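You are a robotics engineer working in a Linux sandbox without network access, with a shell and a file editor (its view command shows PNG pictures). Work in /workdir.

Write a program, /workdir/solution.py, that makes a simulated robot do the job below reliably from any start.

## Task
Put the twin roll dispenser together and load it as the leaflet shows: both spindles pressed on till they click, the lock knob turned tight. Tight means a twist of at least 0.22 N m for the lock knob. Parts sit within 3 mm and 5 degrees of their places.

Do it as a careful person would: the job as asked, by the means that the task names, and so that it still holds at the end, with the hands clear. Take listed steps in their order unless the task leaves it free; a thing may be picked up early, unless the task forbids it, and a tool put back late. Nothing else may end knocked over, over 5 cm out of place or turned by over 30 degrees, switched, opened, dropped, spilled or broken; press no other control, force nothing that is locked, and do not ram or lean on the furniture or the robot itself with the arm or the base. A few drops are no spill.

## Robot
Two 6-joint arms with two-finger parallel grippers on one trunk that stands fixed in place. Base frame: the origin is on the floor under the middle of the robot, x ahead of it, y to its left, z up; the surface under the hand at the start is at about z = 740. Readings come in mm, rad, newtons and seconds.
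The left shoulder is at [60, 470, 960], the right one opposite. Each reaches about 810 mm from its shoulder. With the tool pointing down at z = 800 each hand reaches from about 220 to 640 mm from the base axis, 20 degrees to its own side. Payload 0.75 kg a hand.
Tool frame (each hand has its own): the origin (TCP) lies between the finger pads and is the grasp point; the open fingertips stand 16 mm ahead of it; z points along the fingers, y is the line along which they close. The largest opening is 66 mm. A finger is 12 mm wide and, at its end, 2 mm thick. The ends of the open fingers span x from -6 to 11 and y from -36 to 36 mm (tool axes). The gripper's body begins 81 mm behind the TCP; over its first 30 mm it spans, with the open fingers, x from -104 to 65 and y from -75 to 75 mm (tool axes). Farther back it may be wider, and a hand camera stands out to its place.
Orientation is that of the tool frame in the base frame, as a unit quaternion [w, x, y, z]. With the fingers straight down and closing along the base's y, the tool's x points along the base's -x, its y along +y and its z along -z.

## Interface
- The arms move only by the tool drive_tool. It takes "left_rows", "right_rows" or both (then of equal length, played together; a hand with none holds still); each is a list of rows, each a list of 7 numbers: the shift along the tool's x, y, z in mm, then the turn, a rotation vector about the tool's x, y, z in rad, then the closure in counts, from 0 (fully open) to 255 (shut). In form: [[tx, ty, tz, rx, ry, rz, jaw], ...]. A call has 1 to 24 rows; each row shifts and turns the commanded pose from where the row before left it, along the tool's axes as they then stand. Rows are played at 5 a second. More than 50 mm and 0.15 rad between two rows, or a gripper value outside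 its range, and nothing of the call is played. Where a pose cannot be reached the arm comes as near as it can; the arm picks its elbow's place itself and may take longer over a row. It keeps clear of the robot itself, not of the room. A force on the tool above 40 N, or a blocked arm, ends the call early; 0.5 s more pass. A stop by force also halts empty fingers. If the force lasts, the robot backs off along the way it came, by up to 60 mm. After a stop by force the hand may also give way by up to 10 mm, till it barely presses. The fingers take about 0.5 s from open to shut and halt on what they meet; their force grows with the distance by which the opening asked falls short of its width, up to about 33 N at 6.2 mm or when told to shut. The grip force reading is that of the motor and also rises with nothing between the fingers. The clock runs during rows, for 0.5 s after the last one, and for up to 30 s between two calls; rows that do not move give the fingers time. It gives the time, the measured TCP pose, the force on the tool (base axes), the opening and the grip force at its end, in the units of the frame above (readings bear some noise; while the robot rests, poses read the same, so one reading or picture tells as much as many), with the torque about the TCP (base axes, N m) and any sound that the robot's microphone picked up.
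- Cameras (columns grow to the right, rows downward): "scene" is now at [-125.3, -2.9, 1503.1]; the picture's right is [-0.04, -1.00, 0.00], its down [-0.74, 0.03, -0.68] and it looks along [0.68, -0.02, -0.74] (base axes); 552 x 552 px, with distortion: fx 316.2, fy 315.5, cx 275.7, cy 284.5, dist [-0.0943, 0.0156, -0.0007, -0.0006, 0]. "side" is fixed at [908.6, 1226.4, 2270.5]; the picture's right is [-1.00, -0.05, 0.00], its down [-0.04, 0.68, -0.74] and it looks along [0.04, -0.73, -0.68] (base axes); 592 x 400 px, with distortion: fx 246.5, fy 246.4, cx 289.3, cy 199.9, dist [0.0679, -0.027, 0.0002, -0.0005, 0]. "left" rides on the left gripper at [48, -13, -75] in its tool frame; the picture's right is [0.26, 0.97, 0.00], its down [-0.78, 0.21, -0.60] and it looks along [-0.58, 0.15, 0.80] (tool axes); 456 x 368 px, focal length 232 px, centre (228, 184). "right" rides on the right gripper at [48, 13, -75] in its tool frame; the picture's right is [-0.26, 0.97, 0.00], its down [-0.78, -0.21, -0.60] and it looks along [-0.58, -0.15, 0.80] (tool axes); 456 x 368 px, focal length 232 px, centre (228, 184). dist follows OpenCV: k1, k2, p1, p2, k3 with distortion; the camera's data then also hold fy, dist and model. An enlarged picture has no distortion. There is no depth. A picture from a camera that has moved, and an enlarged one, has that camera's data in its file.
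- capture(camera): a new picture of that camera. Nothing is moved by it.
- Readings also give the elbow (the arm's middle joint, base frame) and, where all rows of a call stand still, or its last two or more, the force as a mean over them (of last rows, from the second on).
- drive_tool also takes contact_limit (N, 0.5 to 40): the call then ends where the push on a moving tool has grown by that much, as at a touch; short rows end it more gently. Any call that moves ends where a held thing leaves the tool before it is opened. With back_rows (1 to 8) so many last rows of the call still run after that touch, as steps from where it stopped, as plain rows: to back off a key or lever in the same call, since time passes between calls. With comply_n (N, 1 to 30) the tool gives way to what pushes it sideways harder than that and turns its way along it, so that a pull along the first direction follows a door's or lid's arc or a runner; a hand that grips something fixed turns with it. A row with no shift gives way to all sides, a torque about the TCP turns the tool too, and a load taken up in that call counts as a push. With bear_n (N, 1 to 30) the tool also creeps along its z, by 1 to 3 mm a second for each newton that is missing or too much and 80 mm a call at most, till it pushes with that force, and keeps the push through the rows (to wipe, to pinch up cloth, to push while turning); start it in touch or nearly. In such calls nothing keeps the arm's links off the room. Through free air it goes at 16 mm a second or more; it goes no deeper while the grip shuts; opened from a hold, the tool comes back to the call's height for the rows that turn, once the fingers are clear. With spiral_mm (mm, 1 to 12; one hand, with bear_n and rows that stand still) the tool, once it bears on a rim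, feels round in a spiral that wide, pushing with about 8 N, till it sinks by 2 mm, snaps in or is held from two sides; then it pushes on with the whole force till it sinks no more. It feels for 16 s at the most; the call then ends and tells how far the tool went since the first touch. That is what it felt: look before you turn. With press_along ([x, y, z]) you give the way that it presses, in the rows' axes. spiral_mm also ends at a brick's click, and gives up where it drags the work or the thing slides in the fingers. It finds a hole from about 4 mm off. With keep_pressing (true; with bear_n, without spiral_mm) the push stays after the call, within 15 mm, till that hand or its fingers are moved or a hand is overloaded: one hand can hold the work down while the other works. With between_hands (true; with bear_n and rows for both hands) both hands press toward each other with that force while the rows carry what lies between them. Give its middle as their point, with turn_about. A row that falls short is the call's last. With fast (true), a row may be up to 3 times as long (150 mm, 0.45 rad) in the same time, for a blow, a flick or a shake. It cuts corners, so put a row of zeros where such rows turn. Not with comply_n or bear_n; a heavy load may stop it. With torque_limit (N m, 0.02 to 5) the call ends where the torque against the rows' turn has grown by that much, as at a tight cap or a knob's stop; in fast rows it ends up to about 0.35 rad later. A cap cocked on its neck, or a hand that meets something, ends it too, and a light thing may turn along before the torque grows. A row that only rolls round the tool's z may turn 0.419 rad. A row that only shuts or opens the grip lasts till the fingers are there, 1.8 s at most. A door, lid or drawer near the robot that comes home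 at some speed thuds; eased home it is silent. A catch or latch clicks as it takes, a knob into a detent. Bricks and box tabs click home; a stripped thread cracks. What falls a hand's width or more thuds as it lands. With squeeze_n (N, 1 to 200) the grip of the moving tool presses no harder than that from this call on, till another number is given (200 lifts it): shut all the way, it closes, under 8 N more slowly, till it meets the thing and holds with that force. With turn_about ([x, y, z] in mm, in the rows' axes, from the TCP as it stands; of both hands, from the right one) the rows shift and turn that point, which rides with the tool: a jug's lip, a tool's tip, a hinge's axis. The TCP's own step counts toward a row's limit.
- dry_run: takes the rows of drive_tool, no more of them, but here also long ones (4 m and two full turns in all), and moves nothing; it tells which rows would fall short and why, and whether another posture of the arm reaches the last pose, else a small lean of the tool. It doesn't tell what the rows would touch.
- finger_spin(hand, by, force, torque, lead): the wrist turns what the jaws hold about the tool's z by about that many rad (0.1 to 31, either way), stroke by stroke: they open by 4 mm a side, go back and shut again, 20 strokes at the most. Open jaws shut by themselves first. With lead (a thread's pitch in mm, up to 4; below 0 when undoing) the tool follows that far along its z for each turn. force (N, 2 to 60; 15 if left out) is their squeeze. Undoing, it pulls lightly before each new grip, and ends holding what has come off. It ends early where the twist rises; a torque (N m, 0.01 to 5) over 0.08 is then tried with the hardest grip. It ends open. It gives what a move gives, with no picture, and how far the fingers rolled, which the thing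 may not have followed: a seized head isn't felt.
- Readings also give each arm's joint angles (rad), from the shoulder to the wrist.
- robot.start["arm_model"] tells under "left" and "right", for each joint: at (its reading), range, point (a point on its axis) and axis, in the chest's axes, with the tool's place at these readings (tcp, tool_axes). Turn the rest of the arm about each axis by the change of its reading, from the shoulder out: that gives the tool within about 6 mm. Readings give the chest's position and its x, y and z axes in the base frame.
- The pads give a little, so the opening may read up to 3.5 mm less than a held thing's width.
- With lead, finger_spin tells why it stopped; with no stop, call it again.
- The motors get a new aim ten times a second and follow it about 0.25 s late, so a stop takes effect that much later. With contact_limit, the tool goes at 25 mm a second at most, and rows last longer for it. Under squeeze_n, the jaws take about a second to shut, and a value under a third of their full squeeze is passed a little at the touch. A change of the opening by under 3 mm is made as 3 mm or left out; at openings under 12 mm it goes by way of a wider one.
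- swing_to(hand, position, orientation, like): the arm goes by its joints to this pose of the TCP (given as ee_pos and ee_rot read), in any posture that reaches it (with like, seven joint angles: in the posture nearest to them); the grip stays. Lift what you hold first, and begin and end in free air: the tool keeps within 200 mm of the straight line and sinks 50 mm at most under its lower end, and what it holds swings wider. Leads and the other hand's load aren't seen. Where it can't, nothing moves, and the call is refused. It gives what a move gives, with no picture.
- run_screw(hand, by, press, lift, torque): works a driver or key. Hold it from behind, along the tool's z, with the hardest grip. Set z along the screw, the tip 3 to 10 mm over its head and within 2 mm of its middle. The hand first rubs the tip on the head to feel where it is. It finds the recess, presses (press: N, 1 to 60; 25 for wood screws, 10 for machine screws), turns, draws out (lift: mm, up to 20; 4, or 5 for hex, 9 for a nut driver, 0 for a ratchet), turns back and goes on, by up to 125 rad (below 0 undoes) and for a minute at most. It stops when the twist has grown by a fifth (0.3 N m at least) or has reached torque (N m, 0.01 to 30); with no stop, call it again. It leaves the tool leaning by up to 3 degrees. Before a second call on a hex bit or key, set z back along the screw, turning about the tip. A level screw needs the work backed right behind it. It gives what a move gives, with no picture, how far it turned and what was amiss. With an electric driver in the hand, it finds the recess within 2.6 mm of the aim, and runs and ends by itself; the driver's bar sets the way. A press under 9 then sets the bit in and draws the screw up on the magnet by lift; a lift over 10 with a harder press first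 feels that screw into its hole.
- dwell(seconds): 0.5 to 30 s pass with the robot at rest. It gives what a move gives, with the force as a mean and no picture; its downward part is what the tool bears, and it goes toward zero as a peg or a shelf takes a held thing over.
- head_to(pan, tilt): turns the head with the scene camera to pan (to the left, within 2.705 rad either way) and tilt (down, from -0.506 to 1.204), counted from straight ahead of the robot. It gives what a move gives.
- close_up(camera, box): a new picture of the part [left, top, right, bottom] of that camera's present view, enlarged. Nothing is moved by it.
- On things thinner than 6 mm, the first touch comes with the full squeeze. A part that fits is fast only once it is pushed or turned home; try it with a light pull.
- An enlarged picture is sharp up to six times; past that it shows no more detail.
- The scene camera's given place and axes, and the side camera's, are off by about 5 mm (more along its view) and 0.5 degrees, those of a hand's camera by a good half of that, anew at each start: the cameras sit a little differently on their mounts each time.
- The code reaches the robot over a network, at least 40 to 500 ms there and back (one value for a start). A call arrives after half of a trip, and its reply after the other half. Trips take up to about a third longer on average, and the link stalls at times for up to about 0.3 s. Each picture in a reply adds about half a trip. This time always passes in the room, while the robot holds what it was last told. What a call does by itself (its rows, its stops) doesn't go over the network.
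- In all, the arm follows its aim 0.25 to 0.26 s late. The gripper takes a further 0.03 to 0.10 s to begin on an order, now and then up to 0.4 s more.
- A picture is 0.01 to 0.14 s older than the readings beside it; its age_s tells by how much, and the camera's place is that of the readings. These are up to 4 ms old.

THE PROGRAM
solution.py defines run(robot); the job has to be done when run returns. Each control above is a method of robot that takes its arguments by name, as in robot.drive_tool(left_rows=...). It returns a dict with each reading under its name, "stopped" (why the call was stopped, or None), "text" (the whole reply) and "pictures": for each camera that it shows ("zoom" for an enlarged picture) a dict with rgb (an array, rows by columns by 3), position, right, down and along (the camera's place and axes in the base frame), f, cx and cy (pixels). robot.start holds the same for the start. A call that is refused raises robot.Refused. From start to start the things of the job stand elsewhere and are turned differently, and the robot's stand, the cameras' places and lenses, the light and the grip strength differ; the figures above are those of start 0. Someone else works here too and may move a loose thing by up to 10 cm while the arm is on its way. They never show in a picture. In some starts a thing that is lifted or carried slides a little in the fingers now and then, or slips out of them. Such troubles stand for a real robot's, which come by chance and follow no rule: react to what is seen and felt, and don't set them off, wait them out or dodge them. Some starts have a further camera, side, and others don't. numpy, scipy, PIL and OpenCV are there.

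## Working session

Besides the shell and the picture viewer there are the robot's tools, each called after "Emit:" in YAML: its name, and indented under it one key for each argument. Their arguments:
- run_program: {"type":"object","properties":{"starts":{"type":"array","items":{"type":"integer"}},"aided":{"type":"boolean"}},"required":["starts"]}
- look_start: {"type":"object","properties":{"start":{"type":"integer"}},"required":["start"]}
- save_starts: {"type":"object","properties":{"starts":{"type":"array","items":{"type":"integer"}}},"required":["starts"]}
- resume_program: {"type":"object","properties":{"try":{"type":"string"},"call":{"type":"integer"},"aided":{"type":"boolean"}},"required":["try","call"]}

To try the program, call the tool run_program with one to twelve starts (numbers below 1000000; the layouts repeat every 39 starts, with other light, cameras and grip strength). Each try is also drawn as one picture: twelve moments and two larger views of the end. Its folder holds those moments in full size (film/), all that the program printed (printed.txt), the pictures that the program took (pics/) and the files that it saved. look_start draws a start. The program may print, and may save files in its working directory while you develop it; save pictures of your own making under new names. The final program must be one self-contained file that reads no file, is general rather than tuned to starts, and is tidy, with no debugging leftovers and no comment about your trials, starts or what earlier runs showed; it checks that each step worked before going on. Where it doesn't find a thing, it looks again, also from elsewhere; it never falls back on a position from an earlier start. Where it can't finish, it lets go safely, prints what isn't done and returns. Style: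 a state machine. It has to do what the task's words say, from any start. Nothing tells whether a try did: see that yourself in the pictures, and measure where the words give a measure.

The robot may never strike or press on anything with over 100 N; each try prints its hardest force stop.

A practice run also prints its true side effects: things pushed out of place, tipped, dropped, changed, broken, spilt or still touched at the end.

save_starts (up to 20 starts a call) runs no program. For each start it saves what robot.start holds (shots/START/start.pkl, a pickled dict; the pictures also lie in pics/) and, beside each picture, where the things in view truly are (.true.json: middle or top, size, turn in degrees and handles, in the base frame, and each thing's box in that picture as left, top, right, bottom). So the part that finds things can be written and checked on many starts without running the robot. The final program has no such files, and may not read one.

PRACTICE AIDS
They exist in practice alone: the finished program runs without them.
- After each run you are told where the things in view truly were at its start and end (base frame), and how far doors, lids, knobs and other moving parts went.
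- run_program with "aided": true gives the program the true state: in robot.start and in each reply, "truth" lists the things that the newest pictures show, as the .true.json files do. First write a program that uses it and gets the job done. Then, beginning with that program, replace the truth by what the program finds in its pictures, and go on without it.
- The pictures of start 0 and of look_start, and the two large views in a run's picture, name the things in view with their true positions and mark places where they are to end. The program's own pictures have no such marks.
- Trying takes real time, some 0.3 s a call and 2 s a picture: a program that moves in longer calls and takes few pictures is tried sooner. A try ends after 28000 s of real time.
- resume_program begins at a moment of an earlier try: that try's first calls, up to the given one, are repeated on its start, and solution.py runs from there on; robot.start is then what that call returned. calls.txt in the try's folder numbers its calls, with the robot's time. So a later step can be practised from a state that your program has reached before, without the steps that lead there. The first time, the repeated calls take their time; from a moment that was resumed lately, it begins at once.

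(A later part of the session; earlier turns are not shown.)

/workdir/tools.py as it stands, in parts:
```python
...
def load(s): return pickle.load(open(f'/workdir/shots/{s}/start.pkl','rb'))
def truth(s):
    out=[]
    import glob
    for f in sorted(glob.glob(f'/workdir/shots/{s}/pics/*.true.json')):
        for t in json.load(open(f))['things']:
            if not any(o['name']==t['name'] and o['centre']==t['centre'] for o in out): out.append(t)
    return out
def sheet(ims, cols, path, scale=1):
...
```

```bash
cd /workdir && cat src/20_view.py src/25_calib.py && cat build.py tools.py exp_base.py
```

```text
# -------------------------------------------------------------------- views

def picture_pose(picture):
    """The camera's pose as the robot gives it: x right, y down, z along the view."""
    u, _, v = np.linalg.svd(np.array([picture["right"], picture["down"], picture["along"]]).T)
    return make_pose(u @ v, picture["position"])


class View:
    """An undistorted picture together with its camera's pose."""

    def __init__(self, camera, picture, pose):
        self.camera, self.pose = camera, pose
        self.rgb = np.ascontiguousarray(picture["rgb"][..., :3])
        self.f = picture["f"]
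        self.centre = np.array([picture["cx"], picture["cy"]]) - 0.5
        self.size = np.array(self.rgb.shape[1::-1])

    @property
    def eye(self):
        return self.pose[:3, 3]

    def local(self, points):
        return (points - self.eye) @ self.pose[:3, :3]

    def project(self, points):
        local = self.local(points)
        return self.f * local[..., :2] / np.maximum(local[..., 2:], 1e-3) + self.centre

    def shows(self, pixels, border=0):
        return ((pixels >= border) & (pixels <= self.size - 1 - border)).all(-1)

    def rays(self, pixels):
        flat = (pixels - self.centre) / self.f
        return np.concatenate([flat, np.ones_like(flat[..., :1])], -1) @ self.pose[:3, :3].T


def hit_level(eye, rays, height):
    return eye + rays * (height - eye[2]) / rays[..., 2:]


class BenchMap:
    """The bench top seen from above at 1 mm a pixel; rows run along x, columns along y."""

    ORIGIN = np.array([150.0, -800.0])
    SHAPE = (720, 1600)
    PATCH = 18

    def __init__(self, views):
        self.rgb = np.zeros(self.SHAPE + (3,), np.uint8)
        self.seen = np.zeros(self.SHAPE, bool)
        grain, wood = np.zeros(self.SHAPE, np.float32), np.zeros(self.SHAPE, bool)
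        for view in views:
            rgb, seen = self.flatten(view)
            new = seen & ~self.seen
            view_grain, view_wood = self.grain_of(rgb, seen)
            self.rgb[new], grain[new], wood[new] = rgb[new], view_grain[new], view_wood[new]
            self.seen |= seen
        self.grain, self.wood = grain, wood

    @classmethod
    def flatten(cls, view):
        """A view thrown onto the bench top, and where it reaches."""
        lens = np.array([[view.f, 0, view.centre[0]], [0, view.f, view.centre[1]], [0, 0, 1]])
        corner = np.r_[cls.ORIGIN, TABLE] - view.eye
        warp = lens @ view.pose[:3, :3].T @ np.c_[[0, 1, 0], [1, 0, 0], corner]
        size, flags = cls.SHAPE[::-1], cv2.WARP_INVERSE_MAP
        rgb = cv2.warpPerspective(view.rgb, warp, size, flags=flags | cv2.INTER_LINEAR)
        inner = np.pad(np.ones(view.size[::-1] - 6, np.uint8), 3)
        seen = cv2.warpPerspective(inner, warp, size, flags=flags | cv2.INTER_NEAREST) > 0
        rows, columns = np.ogrid[:cls.SHAPE[0], :cls.SHAPE[1]]
        return rgb, seen & (warp[2, 0] * columns + warp[2, 1] * rows + warp[2, 2] > 0)

    @staticmethod
    def grain_of(rgb, seen):
        """Fine brightness pattern of the bare wood, and where bare wood shows."""
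        hsv = cv2.cvtColor(cv2.blur(rgb, (3, 3)), cv2.COLOR_RGB2HSV)
        wood = cv2.inRange(hsv, (9, 45, 35), (28, 185, 255)) & seen.astype(np.uint8)
        square = np.ones((5, 5), np.uint8)
        wood = cv2.erode(cv2.morphologyEx(wood, cv2.MORPH_CLOSE, square), square)
        weight = wood.astype(np.float32)
        level = np.log(rgb.sum(2, dtype=np.float32) + 10) * weight
        fine, coarse = (cv2.GaussianBlur(level, (0, 0), s) / (cv2.GaussianBlur(weight, (0, 0), s) + 1e-6)
                        for s in (1.0, 4.0))
        return (fine - coarse) * weight, wood > 0

    def match(self, view, reach):
        """Pixels of a view and the bench points that they show, found by the grain."""
        grain, wood = self.grain_of(*self.flatten(view))
        half, edge = self.PATCH, self.PATCH + reach
        whole = cv2.blur(wood.astype(np.float32), (2 * half + 1,) * 2) > 0.95
        spots = np.argwhere(whole[edge:-edge:12, edge:-edge:12]) * 12 + edge
        ground = np.c_[spots + self.ORIGIN, np.full(len(spots), TABLE)]
        spots = spots[length(ground - view.eye) < 2.0 * (view.eye[2] - TABLE)]
        shown, found = [], []
        for row, column in spots[::len(spots) // 160 + 1]:
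            score = cv2.matchTemplate(
                self.grain[row - edge:row + edge + 1, column - edge:column + edge + 1],
                grain[row - half:row + half + 1, column - half:column + half + 1], cv2.TM_CCOEFF_NORMED)
            i, j = np.unravel_index(score.argmax(), score.shape)
            if score[i, j] > 0.6 and 0 < min(i, j) and max(i, j) < 2 * reach:
                offset = [i + peak_offset(*score[i - 1:i + 2, j]), j + peak_offset(*score[i, j - 1:j + 2])]
                shown.append([row, column])
                found.append(np.add([row, column], offset) - reach)
        if len(shown) < 15:
            return None
        shown, found = np.array(shown, float), np.array(found)
        _, agree = cv2.findHomography(shown, found, cv2.RANSAC, 1.0 + reach / 20)
        if agree is None or agree.sum() < 15:
            return None
        shown, found = (np.c_[p + self.ORIGIN, np.full(len(p), TABLE)][agree.ravel() > 0]
                        for p in (shown, found))
        return view.project(shown), found

    def locate(self, view):
        """Correct a view's pose by the grain; gives the matches, or None."""
        matches = None
        for reach in (48, 6, 3):
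            matches = self.match(view, reach)
            if matches is None:
                return None
            start = view.pose

            def misses(step):
                view.pose = start @ nudge(step)
                return (view.project(matches[1]) - matches[0]).ravel()

            misses(least_squares(misses, np.zeros(6), loss="soft_l1", f_scale=0.3,
                                 x_scale=[1, 1, 1, 0.005, 0.005, 0.005]).x)
        return matches


def peak_offset(before, top, after):
    """Where a parabola through three samples peaks, from the middle one."""
    return 0.5 * (before - after) / np.minimum(before - 2 * top + after, -1e-9)


# -------------------------------------------------------------- calibration

class Calibration:
    """How far the cameras and the arms truly are from where they are read.

    The scene camera has a pose error. Each arm has a mount error, an offset in
    each joint and a pose error of its camera. All of them are fitted to the
    bench grain as the hand cameras see it from several postures.
    """

    SCENE_SPREAD = np.array([4, 4, 6, 0.008, 0.008, 0.008])
    ARM_SPREAD = np.array([1.5, 1.5, 1.5, 0.006, 0.006, 1e-4,
                           0.02, 0.015, 0.015, 0.04, 0.04, 0.04,
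                           2.5, 2.5, 2.5, 0.004, 0.004, 0.004])

    def __init__(self):
        self.sightings = []
        self.adopt(np.zeros(42))

    def adopt(self, values):
        self.values = values
        self.scene = nudge(values[:6] * self.SCENE_SPREAD)
        self.mount, self.offsets, self.camera = {}, {}, {}
        for side, part in zip(SIDES, values[6:].reshape(2, -1) * self.ARM_SPREAD):
            place = shift(*shoulder(side))
            self.mount[side] = place @ nudge(part[:6]) @ inverse(place)
            self.offsets[side] = part[6:12]
            self.camera[side] = nudge(part[12:])

    def tool(self, side, q):
        """True tool pose(s) at read joint angles."""
        return self.mount[side] @ tool_pose(side, q + self.offsets[side])

    def joints(self, side, pose):
        """Joint readings at which the tool truly has this pose."""
        return joints_for(side, inverse(self.mount[side]) @ pose) - self.offsets[side]

    def camera_pose(self, camera, given, q=None):
        """True pose of a camera whose pose is given as read."""
        if camera == "scene":
            return given @ self.scene
        return self.tool(camera, q) @ inverse(tool_pose(camera, q)) @ given @ self.camera[camera]

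    def add(self, view, given, q, matches, scene_pose):
        """Note the grain matches of a hand view against a map drawn from scene_pose."""
        pixels, points = (m[::len(m) // 50 + 1] for m in matches)
        self.sightings.append((view.camera, q, inverse(tool_pose(view.camera, q)) @ given,
                               (pixels - view.centre) / view.f, carry(inverse(scene_pose), points)))

    def solve(self, scene_given):
        """Fit all errors to the sightings; gives what is left of them, in pixels."""
        def misses(values):
            self.adopt(values)
            scene = self.camera_pose("scene", scene_given)
            out = [values]
            for side, q, on_tool, flat, rays in self.sightings:
                points = hit_level(scene[:3, 3], rays @ scene[:3, :3].T, TABLE)
                local = carry(inverse(self.tool(side, q) @ on_tool @ self.camera[side]), points)
                out.append(((local[:, :2] / local[:, 2:] - flat) * 500).ravel())
            return np.concatenate(out)

        fit = least_squares(misses, self.values, max_nfev=5)
        fit = least_squares(misses, fit.x, loss="soft_l1", f_scale=2.0, max_nfev=4)
        return np.median(abs(misses(fit.x)[42:])) / 2
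import glob,sys
src=''.join(open(f).read() for f in sorted(glob.glob('/workdir/src/*.py')))
if __name__=='__main__':
    extra=''.join('\n\n'+open(f).read() for f in sys.argv[1:])
    open('/workdir/solution.py','w').write(src+extra)
import pickle, json, numpy as np, cv2
from PIL import Image
def load(s): return pickle.load(open(f'/workdir/shots/{s}/start.pkl','rb'))
def truth(s):
    out=[]
    import glob
    for f in sorted(glob.glob(f'/workdir/shots/{s}/pics/*.true.json')):
        for t in json.load(open(f))['things']:
            if not any(o['name']==t['name'] and o['centre']==t['centre'] for o in out): out.append(t)
    return out
def sheet(ims, cols, path, scale=1):
    ims=[cv2.resize(i,None,fx=scale,fy=scale,interpolation=cv2.INTER_CUBIC if scale>1 else cv2.INTER_AREA) if scale!=1 else i for i in ims]
    h=max(i.shape[0] for i in ims); w=max(i.shape[1] for i in ims)
    rows=(len(ims)+cols-1)//cols
    S=np.zeros((rows*h,cols*w,3),np.uint8)
    for k,i in enumerate(ims):
        if i.ndim==2: i=np.dstack([i]*3)
        S[k//cols*h:k//cols*h+i.shape[0],k%cols*w:k%cols*w+i.shape[1]]=i
    Image.fromarray(S).save(path)
def im(p): return np.array(Image.open(p).convert('RGB'))
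import numpy as np, pickle, time
from scipy.spatial.transform import Rotation as Rot
np.set_printoptions(precision=2,suppress=True,linewidth=200)
def qR(q): return Rot.from_quat([q[1],q[2],q[3],q[0]]).as_matrix()
def Rq(R):
    x,y,z,w=Rot.from_matrix(R).as_quat(); return [float(w),float(x),float(y),float(z)]
def rv(v): return Rot.from_rotvec(v).as_matrix()
def lg(R): return Rot.from_matrix(R).as_rotvec()
DOWN=np.diag([-1.,1,-1])
def tool(yaw,pitch=0):
    """yaw: direction the camera looks; pitch>0: fingers lean along that direction"""
    return rv([0,0,np.radians(yaw)])@rv([0,-np.radians(pitch),0])@DOWN
class X:
    def __init__(s,robot):
        s.r=robot; s.last=robot.start; s.log=[]
        s.cmd={h:s.pose(h) for h in('left','right')}; s.jaw={'left':0,'right':0}
    def pose(s,h): return np.array(s.last[h+'_ee_pos'],float),qR(s.last[h+'_ee_rot'])
    def rec(s,tag,r,h=None):
        if 'time' in r: s.last=r
        s.log.append((tag,{k:v for k,v in r.items()},dict(s.cmd),dict(s.last,pictures=None)))
        if h:
            p,R=s.pose(h); c,C=s.cmd[h]
            print(tag,'t',r['time'],'p',p,'err',p-c,np.degrees(lg(R@C.T)),'F',r[h+'_ft_force'],'T',r[h+'_wrist_torque'],'w',r[h+'_grip_width'],r[h+'_finger_force'],r['stopped'],list(r.get('pictures',{})),[k for k in r if k not in s.r.start and k!='truth'])
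        return r
    def swing(s,h,p,R,**k):
        s.cmd[h]=(np.array(p,float),R)
        return s.rec('swing',s.r.swing_to(hand=h,position=list(map(float,p)),orientation=Rq(R),**k),h)
    def go(s,h,p=None,R=None,jaw=None,step=30,hold=0,n=None,**k):
        c,C=s.cmd[h]; p=c if p is None else np.array(p,float); R=C if R is None else R
        if jaw is not None: s.jaw[h]=jaw
        w=lg(C.T@R)
        n=n or int(max(1,np.ceil(np.linalg.norm(p-c)/step),np.ceil(np.linalg.norm(w)/0.14)))
        rows=[]
        for i in range(n):
            Ci=C@rv(w*i/n); rows.append([*map(float,Ci.T@(p-c)/n),*map(float,w/n),s.jaw[h]])
        rows+=[[0,0,0,0,0,0,s.jaw[h]]]*hold
        s.cmd[h]=(p,R)
        while rows:
            r=s.rec('go',s.r.drive_tool(**{h+'_rows':rows[:24]},**k),h); rows=rows[24:]
        return r
    def rel(s,h,d,**k): return s.go(h,s.cmd[h][0]+np.array(d,float),**k)
    def cap(s,cam,tag='cap'): return s.rec(tag,s.r.capture(camera=cam))
    def zoom(s,cam,box,tag='zoom'): return s.rec(tag,s.r.close_up(camera=cam,box=[int(b) for b in box]))
    def save(s): pickle.dump(s.log,open('log.pkl','wb'))
SIGN={'left':-1.,'right':1.}
def Rz(a): c,s=np.cos(a),np.sin(a); return np.array([[c,-s,0],[s,c,0],[0,0,1.]])
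def Ry(a): c,s=np.cos(a),np.sin(a); return np.array([[c,0,s],[0,1.,0],[-s,0,c]])
def fk(h,q,L=200.,U=(60,0,300.),F=300.):
    s=SIGN[h]; A=Rz(s*q[0]); B=A@Ry(q[1]); C=B@Ry(q[2]); R=C@Rz(s*q[3])@Ry(q[4])@Rz(s*q[5])
    return np.array([60,-470*s,960.])+B@np.array(U)+C[:,2]*F+R[:,2]*L,R
def ik(h,p,R):
    s=SIGN[h]; w=np.array(p)-200*R[:,2]-np.array([60,-470*s,960.]); a=np.arctan2(w[1],w[0]); r=np.hypot(w[0],w[1]); d=np.hypot(r,w[2])
    U=np.hypot(60,300); o=np.arctan2(60,300)
    if d>U+300-1: return None
    e=np.arccos((d*d-U*U-300**2)/(2*U*300)); q1=np.arctan2(r,w[2])-np.arctan2(300*np.sin(e),U+300*np.cos(e))-o; q2=e+o
    M=(Rz(a)@Ry(q1+q2)).T@R
    q4=np.arccos(np.clip(M[2,2],-1,1)); q3=np.arctan2(M[1,2],M[0,2]); q5=np.arctan2(M[2,1],-M[2,0])
    return np.array([s*a,q1,q2,s*q3,q4,s*q5])
def jq(r,h): return np.array(r[h+'_joint angles'])[[0,1,3,4,5,6]]
def proj(c,P):
    import cv2
    v=np.array(P,float)-c['position']; v=np.array([v@c['right'],v@c['down'],v@c['along']])
    return cv2.projectPoints(v[None],np.zeros(3),np.zeros(3),np.array([[c['f'],0,c['cx']],[0,c.get('fy',c['f']),c['cy']],[0,0,1]]),np.array(c.get('dist',[0.]*5)))[0].ravel()
def tiles(x):
    c=x.cap('scene','scene')['pictures']['scene']
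    for X_ in (370,640):
        for Y in (-500,-250,0,250,500):
            u=proj(c,[X_,Y,740]); x.zoom('scene',[u[0]-60,u[1]-60,u[0]+60,u[1]+60],'tile')
    return c
def sw(x,h,p,R):
    q=ik(h,p,R); return x.swing(h,p,R,like=[q[0],q[1],0,*q[2:]])
def zoomat(x,h,c,P,r,tag):
    u=proj(c,P); s=r*c['f']/((np.array(P)-c['position'])@c['along']); H,W=c['rgb'].shape[:2]
    return x.zoom(h,[max(0,u[0]-s*W/H),max(0,u[1]-s),min(W,u[0]+s*W/H),min(H,u[1]+s)],tag)
```

View /workdir/start0/pics/000_scene.png

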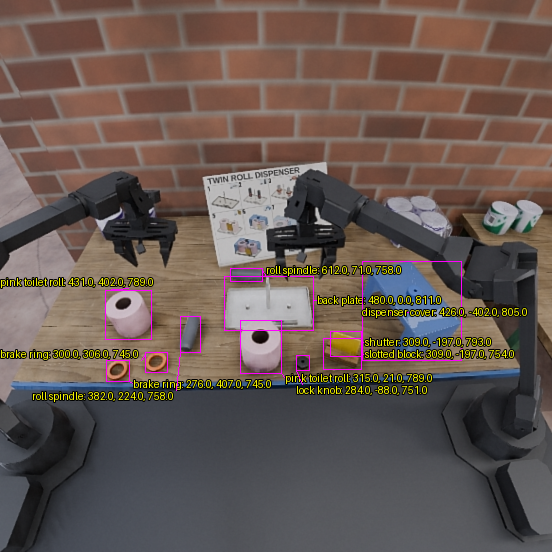

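```bash
cd /workdir && cat an6.py an7.py e.py; cat shots/0/pics/000_scene.true.json | head -c 3000; ls runs runs/005_start0 runs/005_start0/* | head -60
```

```text
import build; exec(build.src)
import pickle,time
from tools import sheet
np.set_printoptions(precision=2,suppress=True,linewidth=200)
def calib(run,n=99):
    S,D=pickle.load(open(f'tmp/m_{run}.pkl','rb')); C=Calibration()
    for side in SIDES:
        for h,q,G,u,P in [d for d in D if d[0]==side][:n]:
            k=len(u)//50+1; C.sightings.append((h,q,inverse(tool_pose(h,q))@G,u[::k],carry(inverse(S),P[::k])))
    t=time.time(); r=C.solve(S); return C,r,time.time()-t
def views(run,C):
    L=pickle.load(open(f'runs/{run}/log.pkl','rb')); out={}; cam='scene'
    for i,(t,r,cmd,last) in enumerate(L):
        for k,pic in r.get('pictures',{}).items():
            if k!='zoom': cam=k
            c='scene' if pic['position'][2]>1400 else cam
            q=None if c=='scene' else np.array(last[c+'_joint angles'])[[0,1,3,4,5,6]]
            v=View(c,pic,C.camera_pose(c,picture_pose(pic),q)); v.tag=t; v.last=last; out[i]=v
    return out
if __name__=='__main__':
  for run in ('005_start10','005_start18','005_start0'):
    C,r,t=calib(run); print(r,t)
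    for n in (5,8,12):
        c,r,t=calib(run,n)
        e=[as_step(inverse(C.tool(h,q))@c.tool(h,q)) for h,q,*_ in C.sightings]; print(' ',n,round(t,1),np.sqrt(np.mean(np.square(e),0))*[1,1,1,57,57,57],[as_step(inverse(C.camera[h])@c.camera[h])[:3] for h in SIDES],as_step(inverse(C.scene)@c.scene)[:3])
  pickle.dump(C.values,open('tmp/c0.pkl','wb'))
from an6 import *
C=Calibration(); C.adopt(pickle.load(open('tmp/c0.pkl','rb'))); V=views('006_start0',C)
def rect(v,origin,a,b,ra,rb,s=6,label=''):
    A,B=np.meshgrid(np.arange(ra[0],ra[1],1/s),np.arange(rb[1],rb[0],-1/s)); P=np.array(origin,float)+A[...,None]*a+B[...,None]*b
    u=v.project(P).astype(np.float32); o=cv2.remap(v.rgb,u[...,0],u[...,1],cv2.INTER_CUBIC)
    g=o.astype(float); lo,hi=np.percentile(g[g.sum(2)>0],[1,99.5]); o=np.clip((g-lo)/(hi-lo)*255,0,255).astype(np.uint8)
    for k in range(int(np.ceil(ra[0])),int(ra[1])):
        x=int((k-ra[0])*s); cv2.line(o,(x,0),(x,4+6*(k%5==0)),(255,0,0))
        if k%10==0: cv2.putText(o,str(k),(x-8,22),0,.4,(255,0,0)); o[::6,x]=(255,0,0)
    for k in range(int(np.ceil(rb[0]))+1,int(rb[1])):
        y=int((rb[1]-k)*s); cv2.line(o,(0,y),(4+6*(k%5==0),y),(255,0,0))
        if k%10==0: cv2.putText(o,str(k),(12,y+4),0,.4,(255,0,0)); o[y,::6]=(255,0,0)
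    cv2.putText(o,label,(40,o.shape[0]-6),0,.5,(0,160,0),2); return o
def side(v,c,ra,rb,s,label):
    d=np.r_[np.array(c[:2])-v.eye[:2],0]; d=unit(d); return rect(v,[c[0],c[1],740],np.array([d[1],-d[0],0]),np.array([0,0,1]),ra,rb,s,label)
def tri(obs):
    A=0;b=0
    for i,u in obs:
        d=unit(V[i].rays(np.array(u,float))); M=np.eye(3)-np.outer(d,d); A=A+M; b=b+M@V[i].eye
    P=np.linalg.solve(A,b); return P,[length(V[i].project(P)-u).round(1) for i,u in obs]
if __name__=='__main__':
    ex,ey=np.array([0,-1,0]),np.array([1,0,0])
    for n,o in dict(peg=[(21,(257,226)),(30,(415,238)),(20,(80,324)),(29,(112,282))],slotin=[(20,(140,119)),(29,(192,152))],corner=[(22,(272,180)),(31,(316,208))],boss=[(46,(225,191)),(53,(266,224))]).items(): print(n,tri(o))
    print(V[46].size)
    sheet([side(V[32],[480,0],(-20,20),(95,148),10,'post'),rect(V[21],[480,0,759],ex,ey,(45,85),(-20,20),10,'peg759'),rect(V[22],[480,0,752],ex,ey,(95,135),(-85,-45),10,'corner752'),rect(V[20],[480,0,757],ex,ey,(55,95),(-80,-40),10,'slot757'),
      rect(V[46],[426,-402,871],ex,ey,(-25,25),(-25,25),8,'boss871'),rect(V[60],[284,-88,762],ex,ey,(-25,25),(-25,25),8,'knob762'),rect(V[85],[431,402,838],ex,ey,(-33,33),(-33,33),6,'roll838'),rect(V[92],[300,306,750],ex,ey,(-33,33),(-33,33),6,'ring750')],4,'tmp/a.png')
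def run(robot):
    x=X(robot)
    x.swing('left',[230,640,1080],tool(45)); x.swing('right',[230,-640,1080],tool(-45))
    sc=tiles(x)
    x.zoom('scene',[288,232,326,262],'leaf')
    def look(h,p,R,targets,via=True):
        if via: x.go(h,[*x.cmd[h][0][:2],990]); sw(x,h,[p[0],p[1],990],R)
        x.go(h,p,R); x.go(h); x.go(h); c=x.cap(h,h)['pictures'][h]
        for n,P,r in targets:
            try: zoomat(x,h,c,P,r,n)
            except robot.Refused as e: print(e)
    plate=[('slot',[420,-48,755],50),('peg',[480,-64,750],30),('corner',[404,-128,750],30)]
    look('right',[430,-95,830],tool(45),plate)
    look('right',[400,-110,800],tool(45,30),plate+[('post',[480,0,865],30)])
    look('right',[455,-25,915],tool(45,10),[('post',[480,0,870],25)])
    look('right',[426,-402,915],tool(0),[('boss',[426,-402,865],35)])
    look('right',[360,-402,900],tool(0,20),[('boss',[426,-402,865],35)])
    look('right',[284,-88,815],tool(60),[('knob',[284,-88,755],30)])
    look('right',[309,-197,880],tool(60),[('shutter',[309,-197,800],60)])
    x.go('right',[309,-197,990]); sw(x,'right',[330,-100,1000],tool(0))
    for j in (0,100,200,255):
        x.go('right',jaw=j,hold=2); x.cap('right','fing')
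    x.go('right',jaw=0)
    look('left',[431,402,890],tool(0),[('roll',[431,402,838],65)])
    look('left',[300,306,800],tool(-20),[('ring',[300,306,748],40)])
    look('left',[470,215,800],tool(170,-10),[('spindle',[434,220,758],35),('spindle',[382,224,758],70)])
    x.go('left',[470,215,1000])
    sw(x,'left',[330,170,1050],tool(-60,45))
    for y in (0,90,135,-45):
        sw(x,'right',[330,-100,1000],tool(y)); x.go('right'); c=x.cap('left','grip')['pictures']['left']; zoomat(x,'left',c,[330,-100,1100],150,'gripz'); zoomat(x,'scene',sc,[330,-100,1100],150,'gripz'); zoomat(x,'scene',sc,[330,-100,1030],60,'gripz')
    x.save(); print('.'*1500)
{"time_s": 0.0, "things": [{"name": "back plate", "centre": [480.0, 0.0, 811.0], "size": [256.0, 152.0, 143.0], "yaw": -90.0, "tilt": 0, "foot_top_z": [740.0, 883.0], "box": [224, 276, 313, 330]}, {"name": "dispenser cover", "centre": [426.0, -402.0, 805.0], "size": [248.0, 144.0, 131.0], "yaw": -165.0, "tilt": 0, "foot_top_z": [740.0, 871.0], "box": [362, 261, 461, 360]}, {"name": "shutter", "centre": [309.0, -197.0, 793.0], "size": [71.0, 4.0, 90.0], "yaw": -116.0, "tilt": 0, "foot_top_z": [748.0, 838.0], "box": [330, 331, 361, 356]}, {"name": "brake ring", "centre": [276.0, 407.0, 745.0], "size": [56.0, 56.0, 10.0], "yaw": 144.0, "tilt": 0, "foot_top_z": [740.0, 750.0], "box": [106, 360, 129, 381]}, {"name": "pink toilet roll", "centre": [315.0, 21.0, 789.0], "size": [104.0, 104.0, 98.0], "yaw": -73.0, "tilt": 0, "foot_top_z": [740.0, 838.0], "box": [240, 320, 281, 373]}, {"name": "brake ring", "centre": [300.0, 306.0, 745.0], "size": [56.0, 56.0, 10.0], "yaw": 53.0, "tilt": 0, "foot_top_z": [740.0, 750.0], "box": [145, 352, 167, 372]}, {"name": "pink toilet roll", "centre": [431.0, 402.0, 789.0], "size": [104.0, 104.0, 98.0],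 "yaw": 118.0, "tilt": 0, "foot_top_z": [740.0, 838.0], "box": [105, 290, 151, 339]}, {"name": "lock knob", "centre": [284.0, -88.0, 751.0], "size": [36.0, 36.0, 22.0], "yaw": 50.0, "tilt": 0, "foot_top_z": [740.0, 762.0], "box": [296, 355, 309, 370]}, {"name": "roll spindle", "centre": [612.0, 71.0, 758.0], "size": [36.0, 36.0, 104.0], "yaw": 84.0, "tilt": 90, "foot_top_z": [740.0, 776.0], "box": [230, 268, 262, 281]}, {"name": "roll spindle", "centre": [382.0, 224.0, 758.0], "size": [36.0, 36.0, 104.0], "yaw": 175.0, "tilt": 90, "foot_top_z": [740.0, 776.0], "box": [180, 316, 200, 352]}, {"name": "slotted block", "centre": [309.0, -197.0, 754.0], "size": [90.0, 50.0, 28.0], "yaw": -116.0, "tilt": 0, "foot_top_z": [740.0, 768.0], "box": [323, 338, 361, 369]}]}runs/005_start0/calls.txt
runs/005_start0/film.png
runs/005_start0/log.pkl
runs/005_start0/printed.txt
runs/005_start0/solution.py

runs:
003_start0
004_start0
005_start0
005_start10
005_start18
006_start0

runs/005_start0:
calls.txt
film
film.png
log.pkl
pics
printed.txt
solution.py

runs/005_start0/film:
00_0s.png
01_17s.png
02_28s.png
03_44s.png
04_61s.png
05_73s.png
06_90s.png
07_101s.png
08_120s.png
09_142s.png
10_162s.png
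11_172s.png

runs/005_start0/pics:
000_left.json
000_left.png
000_right.json
000_right.png
000_scene.json
000_scene.png
000_side.json
000_side.png
003_scene.json
003_scene.png
004_zoom.json
004_zoom.png
005_zoom.json
005_zoom.png
006_zoom.json
006_zoom.png
007_zoom.json
007_zoom.png
008_zoom.json
008_zoom.png
009_zoom.json
009_zoom.png
```

```bash
cd /workdir && cat > lay.py <<'EOF'
from tools import *
def draw(s,k=0.28):
    im=np.full((int(680*k),int(1500*k),3),255,np.uint8)
    P=lambda x,y:(int((750-y)*k),int((820-x)*k))
    for sy in(470,-470):
        cv2.circle(im,P(60,sy),int(580*k),(200,200,200))
    col={'back plate':(0,0,0),'dispenser cover':(0,0,255),'shutter':(200,160,0),'brake ring':(255,80,0),'pink toilet roll':(255,0,255),'lock knob':(0,0,0),'roll spindle':(100,100,100),'slotted block':(120,60,0)}
    for t in truth(s):
        c=t['centre'];a=np.radians(t['yaw']);sx,sy=t['size'][:2]
        cl=col.get(t['name'],(0,160,0))
        if t['name']=='roll spindle' and t['tilt']>45: sx=104
        if t['name'] in('brake ring','pink toilet roll','lock knob'): cv2.circle(im,P(*c[:2]),int(sx/2*k),cl); continue
        pts=[P(c[0]+i*sx/2*np.cos(a)-j*sy/2*np.sin(a),c[1]+i*sx/2*np.sin(a)+j*sy/2*np.cos(a)) for i,j in((1,1),(1,-1),(-1,-1),(-1,1))]
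        cv2.polylines(im,[np.array(pts)],True,cl)
        if t['name'] in('back plate','dispenser cover'): cv2.line(im,pts[1],pts[2],(255,0,0),2)
    cv2.putText(im,str(s),(3,14),0,.5,(0,0,0)); cv2.rectangle(im,(0,0),(im.shape[1]-1,im.shape[0]-1),(0,0,0))
    return im
sheet([draw(s) for s in range(39)],4,'tmp/a.png')
EOF
python3 lay.py
```

```text
(no output)
```

View /workdir/tmp/a.png

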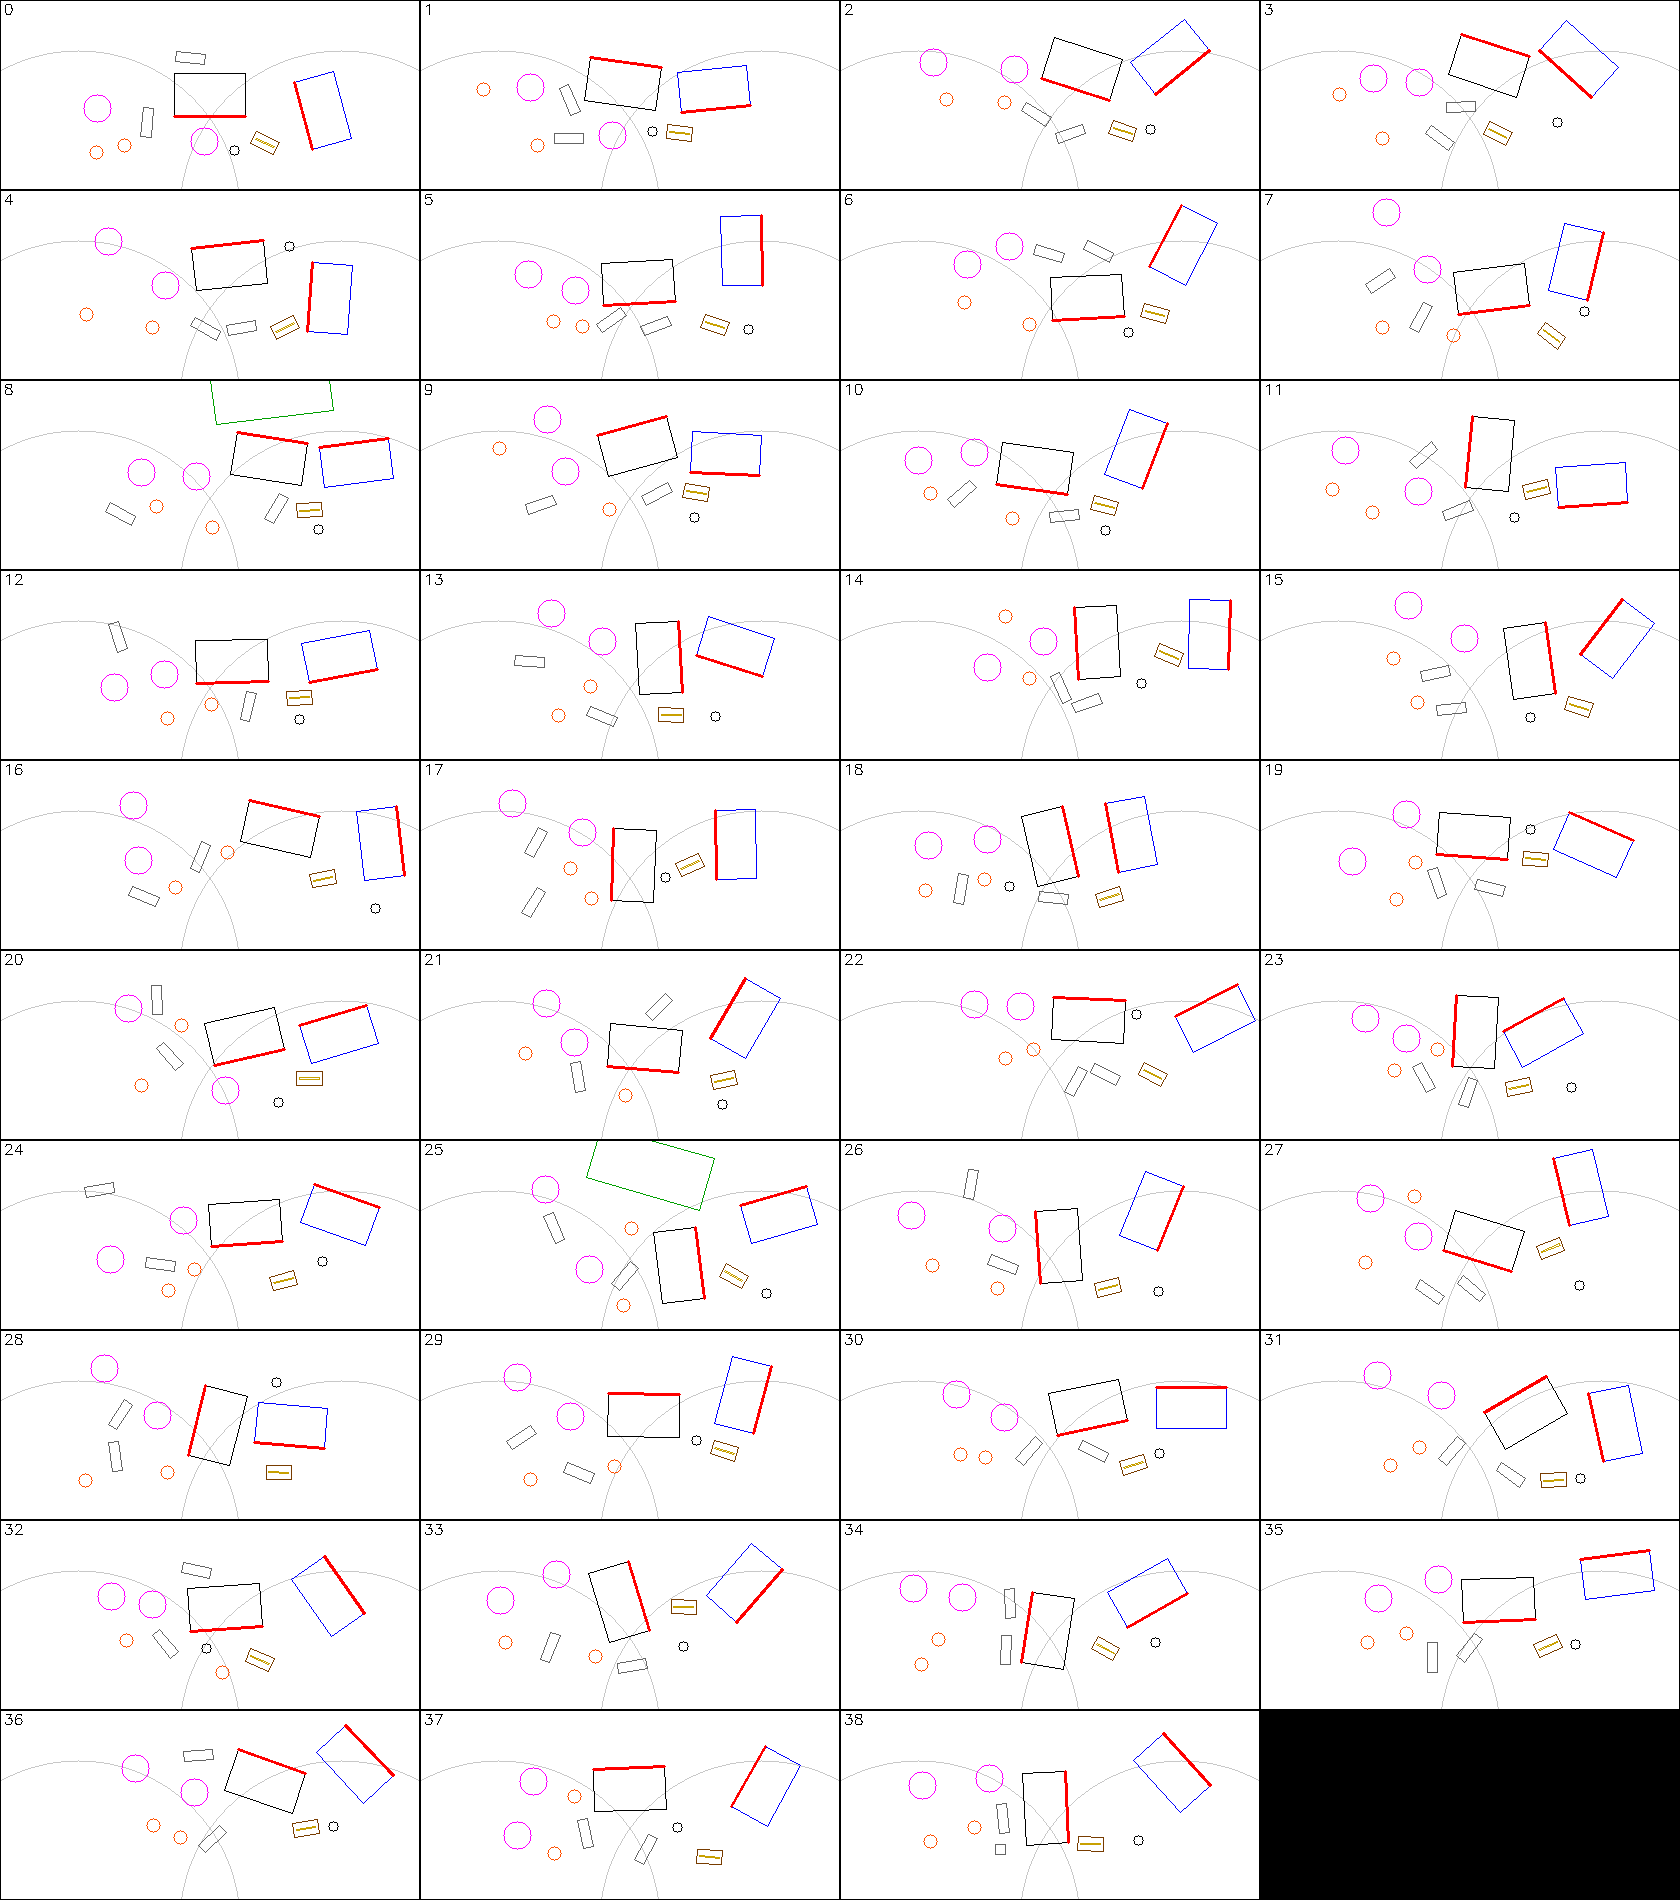

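```bash
cd /workdir && sed -n '/^def run/,$p' runs/005_start0/solution.py; cat an5.py | head -40; python3 - <<'EOF'
import pickle,numpy as np
np.set_printoptions(precision=2,suppress=True,linewidth=200)
exec(__import__('build').src)
for run in ('005_start0','005_start10','005_start18'):
    S,D=pickle.load(open(f'tmp/m_{run}.pkl','rb'))
    print([ (h[0],len(u)) for h,q,G,u,P in D])
L=pickle.load(open('runs/006_start0/log.pkl','rb'))
r=L[0][1]; print({k:v for k,v in r.items() if k not in('pictures','truth')})
for t,r,c,l in L:
    if t=='slot': print({k:(v if k!='rgb' else v.shape) for k,v in r['pictures']['zoom'].items()}, r['text']); break
for t,r,c,l in L:
    if t=='right': print({k:(v if k!='rgb' else v.shape) for k,v in r['pictures']['right'].items()}); break
import tools
s=tools.load(0); print({k:(v if k!='rgb' else v.shape) for k,v in s['pictures']['scene'].items()})
print([np.round(tools.load(i)['head pan, tilt'],2).tolist() for i in range(0,39,3)])
EOF
```

```text
def run(robot):
    x=X(robot); rng=np.random.default_rng(1)
    x.swing('left',[230,640,1080],tool(45)); x.swing('right',[230,-640,1080],tool(-45))
    c=x.cap('scene','scene')['pictures']['scene']
    import cv2
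    def pr(P):
        v=np.array(P)-c['position']; v=np.array([v@c['right'],v@c['down'],v@c['along']])
        return cv2.projectPoints(v[None],np.zeros(3),np.zeros(3),np.array([[c['f'],0,c['cx']],[0,c['fy'],c['cy']],[0,0,1]]),c['dist'])[0].ravel()
    for X_ in (370,640):
        for Y in (-500,-250,0,250,500):
            u=pr([X_,Y,740]); x.zoom('scene',[u[0]-60,u[1]-60,u[0]+60,u[1]+60],'tile')
    for h in ('right','left'):
        s=SIGN[h]; n=0
        while n<26:
            a=rng.uniform(0,65); r=rng.uniform(280,560); z=rng.uniform(945,1010)
            p=np.array([60+r*np.cos(np.radians(a)),s*(-470+r*np.sin(np.radians(a))),z])
            R=tool(s*a,rng.choice([0,0,-20,20]))@Rz(rng.choice([0,rng.uniform(-2.6,2.6)]))
            if n%5==4: R=rv(rng.normal(size=3)*.2)@R
            q=ik(h,p,R)
            if q is None or q[2]<.5 or q[4]>2.1 or abs(q[5])>2.8 or p[0]>560 or p[0]<330: continue
            try: x.swing(h,p,R,like=[q[0],q[1],0,*q[2:]])
            except robot.Refused as e: print(e); continue
            x.go(h); x.cap(h,h); n+=1
        x.swing(h,[230,-640*s,1080],tool(-45*s))
    P=[t for t in robot.start['truth'] if t['name']=='back plate'][0]['centre']
    a=np.degrees(np.arctan2(P[1]+470,P[0]-60))
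    x.swing('right',[P[0]-20,P[1]-20,960],tool(a,25)); x.cap('right')
    x.go('right',[P[0],P[1],860]); x.cap('right')
    print(x.go('right',jaw=255,hold=2)['text']); x.cap('right')
    x.rel('right',[0,0,30]); x.cap('right'); x.cap('scene')
    x.rel('right',[0,-70,0]); x.rel('right',[0,0,-30]); x.go('right',jaw=0); x.rel('right',[0,0,100]); x.cap('scene')
    x.save()
from an4 import *
for run in ('005_start10','005_start18','005_start0'):
    S,D=data(run)
    for opts in (['base'],['base','len'],['base','flex'],['base','skew'],['base','f','sf']):
        r,E=solve(S,D,opts); print(run,opts,r.fun[:-83].std().round(3),E[:,:6].std(0),E[:,6].mean().round(3))
        for y in (r.x[7:45],r.x[45:]):
            if len(opts)==1: print('    base',y[12:15]*2,y[15:17]*2/300/DEG,'cam',y[6:9]*2.5)
            elif opts[1]=='flex': print('    flex',y[25:31]*.005/DEG)
[('r', 109), ('r', 116), ('r', 104), ('r', 113), ('r', 132), ('r', 19), ('r', 113), ('r', 138), ('r', 117), ('r', 119), ('r', 129), ('r', 105), ('r', 128), ('r', 94), ('r', 109), ('r', 145), ('r', 125), ('r', 25), ('r', 117), ('r', 112), ('r', 76), ('r', 84), ('r', 79), ('r', 77), ('r', 114), ('r', 108), ('l', 119), ('l', 127), ('l', 105), ('l', 130), ('l', 106), ('l', 128), ('l', 132), ('l', 117), ('l', 122), ('l', 132), ('l', 96), ('l', 120), ('l', 115), ('l', 137), ('l', 131), ('l', 139), ('l', 121), ('l', 119), ('l', 117), ('l', 117), ('l', 84), ('l', 130), ('l', 124), ('l', 77), ('l', 90), ('l', 113)]
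[('r', 119), ('r', 114), ('r', 95), ('r', 133), ('r', 119), ('r', 56), ('r', 129), ('r', 105), ('r', 123), ('r', 128), ('r', 143), ('r', 109), ('r', 100), ('r', 125), ('r', 119), ('r', 104), ('r', 139), ('r', 61), ('r', 114), ('r', 112), ('r', 118), ('r', 99), ('r', 94), ('r', 79), ('r', 123), ('r', 102), ('l', 106), ('l', 106), ('l', 90), ('l', 94), ('l', 101), ('l', 103), ('l', 106), ('l', 101), ('l', 117), ('l', 95), ('l', 83), ('l', 96), ('l', 106), ('l', 69), ('l', 122), ('l', 98), ('l', 82), ('l', 109), ('l', 114), ('l', 102), ('l', 91), ('l', 116), ('l', 123), ('l', 81), ('l', 80), ('l', 97)]
[('r', 94), ('r', 109), ('r', 95), ('r', 93), ('r', 127), ('r', 71), ('r', 116), ('r', 123), ('r', 62), ('r', 99), ('r', 78), ('r', 88), ('r', 110), ('r', 82), ('r', 117), ('r', 130), ('r', 114), ('r', 55), ('r', 105), ('r', 89), ('r', 100), ('r', 121), ('r', 87), ('r', 107), ('r', 103), ('r', 101), ('l', 119), ('l', 118), ('l', 74), ('l', 90), ('l', 102), ('l', 118), ('l', 110), ('l', 136), ('l', 116), ('l', 113), ('l', 83), ('l', 110), ('l', 80), ('l', 88), ('l', 99), ('l', 73), ('l', 106), ('l', 124), ('l', 112), ('l', 94), ('l', 99), ('l', 95), ('l', 94), ('l', 73), ('l', 79), ('l', 85)]
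{'stopped': None, 'text': 'time: 2.2\nleft_ee_pos: [232.7, 641.3, 1076.5]\nleft_ee_rot: [-0.005, -0.381, 0.925, 0.0]\nleft_ft_force: [3.5, 2.7, 2.8]\nleft_wrist_torque: [0.14, -0.16, 0.0]\nleft_grip_width: 66.0\nleft_finger_force: 0.0\nleft_joint angles: [-0.778, -0.375, 0.0, 1.895, -0.002, 1.632, 0.002]\nleft_elbow: [21.0, 432.1, 1261.0]\nright_ee_pos: [345.2, -69.2, 1026.8]\nright_ee_rot: [-0.005, -0.002, 1.0, -0.007]\nright_ft_force: [-1.3, -1.1, -0.8]\nright_wrist_torque: [0.09, -0.13, -0.01]\nright_grip_width: 66.0\nright_finger_force: 0.1\nright_joint angles: [0.953, 0.504, 0.0, 0.958, 0.002, 1.696, 0.948]\nright_elbow: [174.0, -310.0, 1194.1]\nchest position: [0.0, 0.1, 959.9]\nchest axes: [[1.0, 0.0001, 0.0], [-0.0001, 1.0, 0.0], [0.0, 0.0, 1.0]]\nhead pan, tilt: [-0.037, 0.827]', 'time': 2.2, 'left_ee_pos': [232.7, 641.3, 1076.5], 'left_ee_rot': [-0.005, -0.381, 0.925, 0.0], 'left_ft_force': [3.5, 2.7, 2.8], 'left_wrist_torque': [0.14, -0.16, 0.0], 'left_grip_width': 66.0, 'left_finger_force': 0.0, 'left_joint angles': [-0.778, -0.375, 0.0, 1.895, -0.002, 1.632, 0.002], 'left_elbow': [21.0, 432.1, 1261.0], 'right_ee_pos': [345.2, -69.2, 1026.8], 'right_ee_rot': [-0.005, -0.002, 1.0, -0.007], 'right_ft_force': [-1.3, -1.1, -0.8], 'right_wrist_torque': [0.09, -0.13, -0.01], 'right_grip_width': 66.0, 'right_finger_force': 0.1, 'right_joint angles': [0.953, 0.504, 0.0, 0.958, 0.002, 1.696, 0.948], 'right_elbow': [174.0, -310.0, 1194.1], 'chest position': [0.0, 0.1, 959.9], 'chest axes': [[1.0, 0.0001, 0.0], [-0.0001, 1.0, 0.0], [0.0, 0.0, 1.0]], 'head pan, tilt': [-0.037, 0.827]}
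{'position': array([ 385.5, -120.6,  901.6]), 'right': array([-0.5 ,  0.86, -0.  ]), 'down': array([0.7 , 0.41, 0.59]), 'along': array([ 0.51,  0.3 , -0.81]), 'f': 579.4, 'cx': 59.8, 'cy': 307.3, 'age_s': 0.045, 'rgb': (368, 456, 3)} 2.49 times; it has an f, cx and cy of its own
{'position': array([ 385.5, -120.6,  901.6]), 'right': array([-0.5 ,  0.86, -0.  ]), 'down': array([0.7 , 0.41, 0.59]), 'along': array([ 0.51,  0.3 , -0.81]), 'f': 232.5, 'cx': 228.0, 'cy': 184.0, 'age_s': 0.042, 'rgb': (368, 456, 3)}
{'position': array([-125.3,   -2.9, 1503.1]), 'right': array([-0.04, -1.  ,  0.  ]), 'down': array([-0.74,  0.03, -0.68]), 'along': array([ 0.68, -0.02, -0.74]), 'f': 316.2, 'cx': 275.7, 'cy': 284.5, 'fy': 315.5, 'dist': array([-0.09,  0.02, -0.  , -0.  ,  0.  ]), 'model': 'radial', 'age_s': 0.053, 'rgb': (552, 552, 3)}
[[-0.04, 0.83], [-0.09, 0.92], [0.04, 0.87], [-0.07, 0.7], [-0.04, 0.9], [-0.1, 0.74], [0.05, 0.74], [-0.1, 0.97], [-0.01, 0.74], [-0.05, 1.0], [-0.01, 0.94], [-0.02, 0.96], [-0.11, 0.77]]
```

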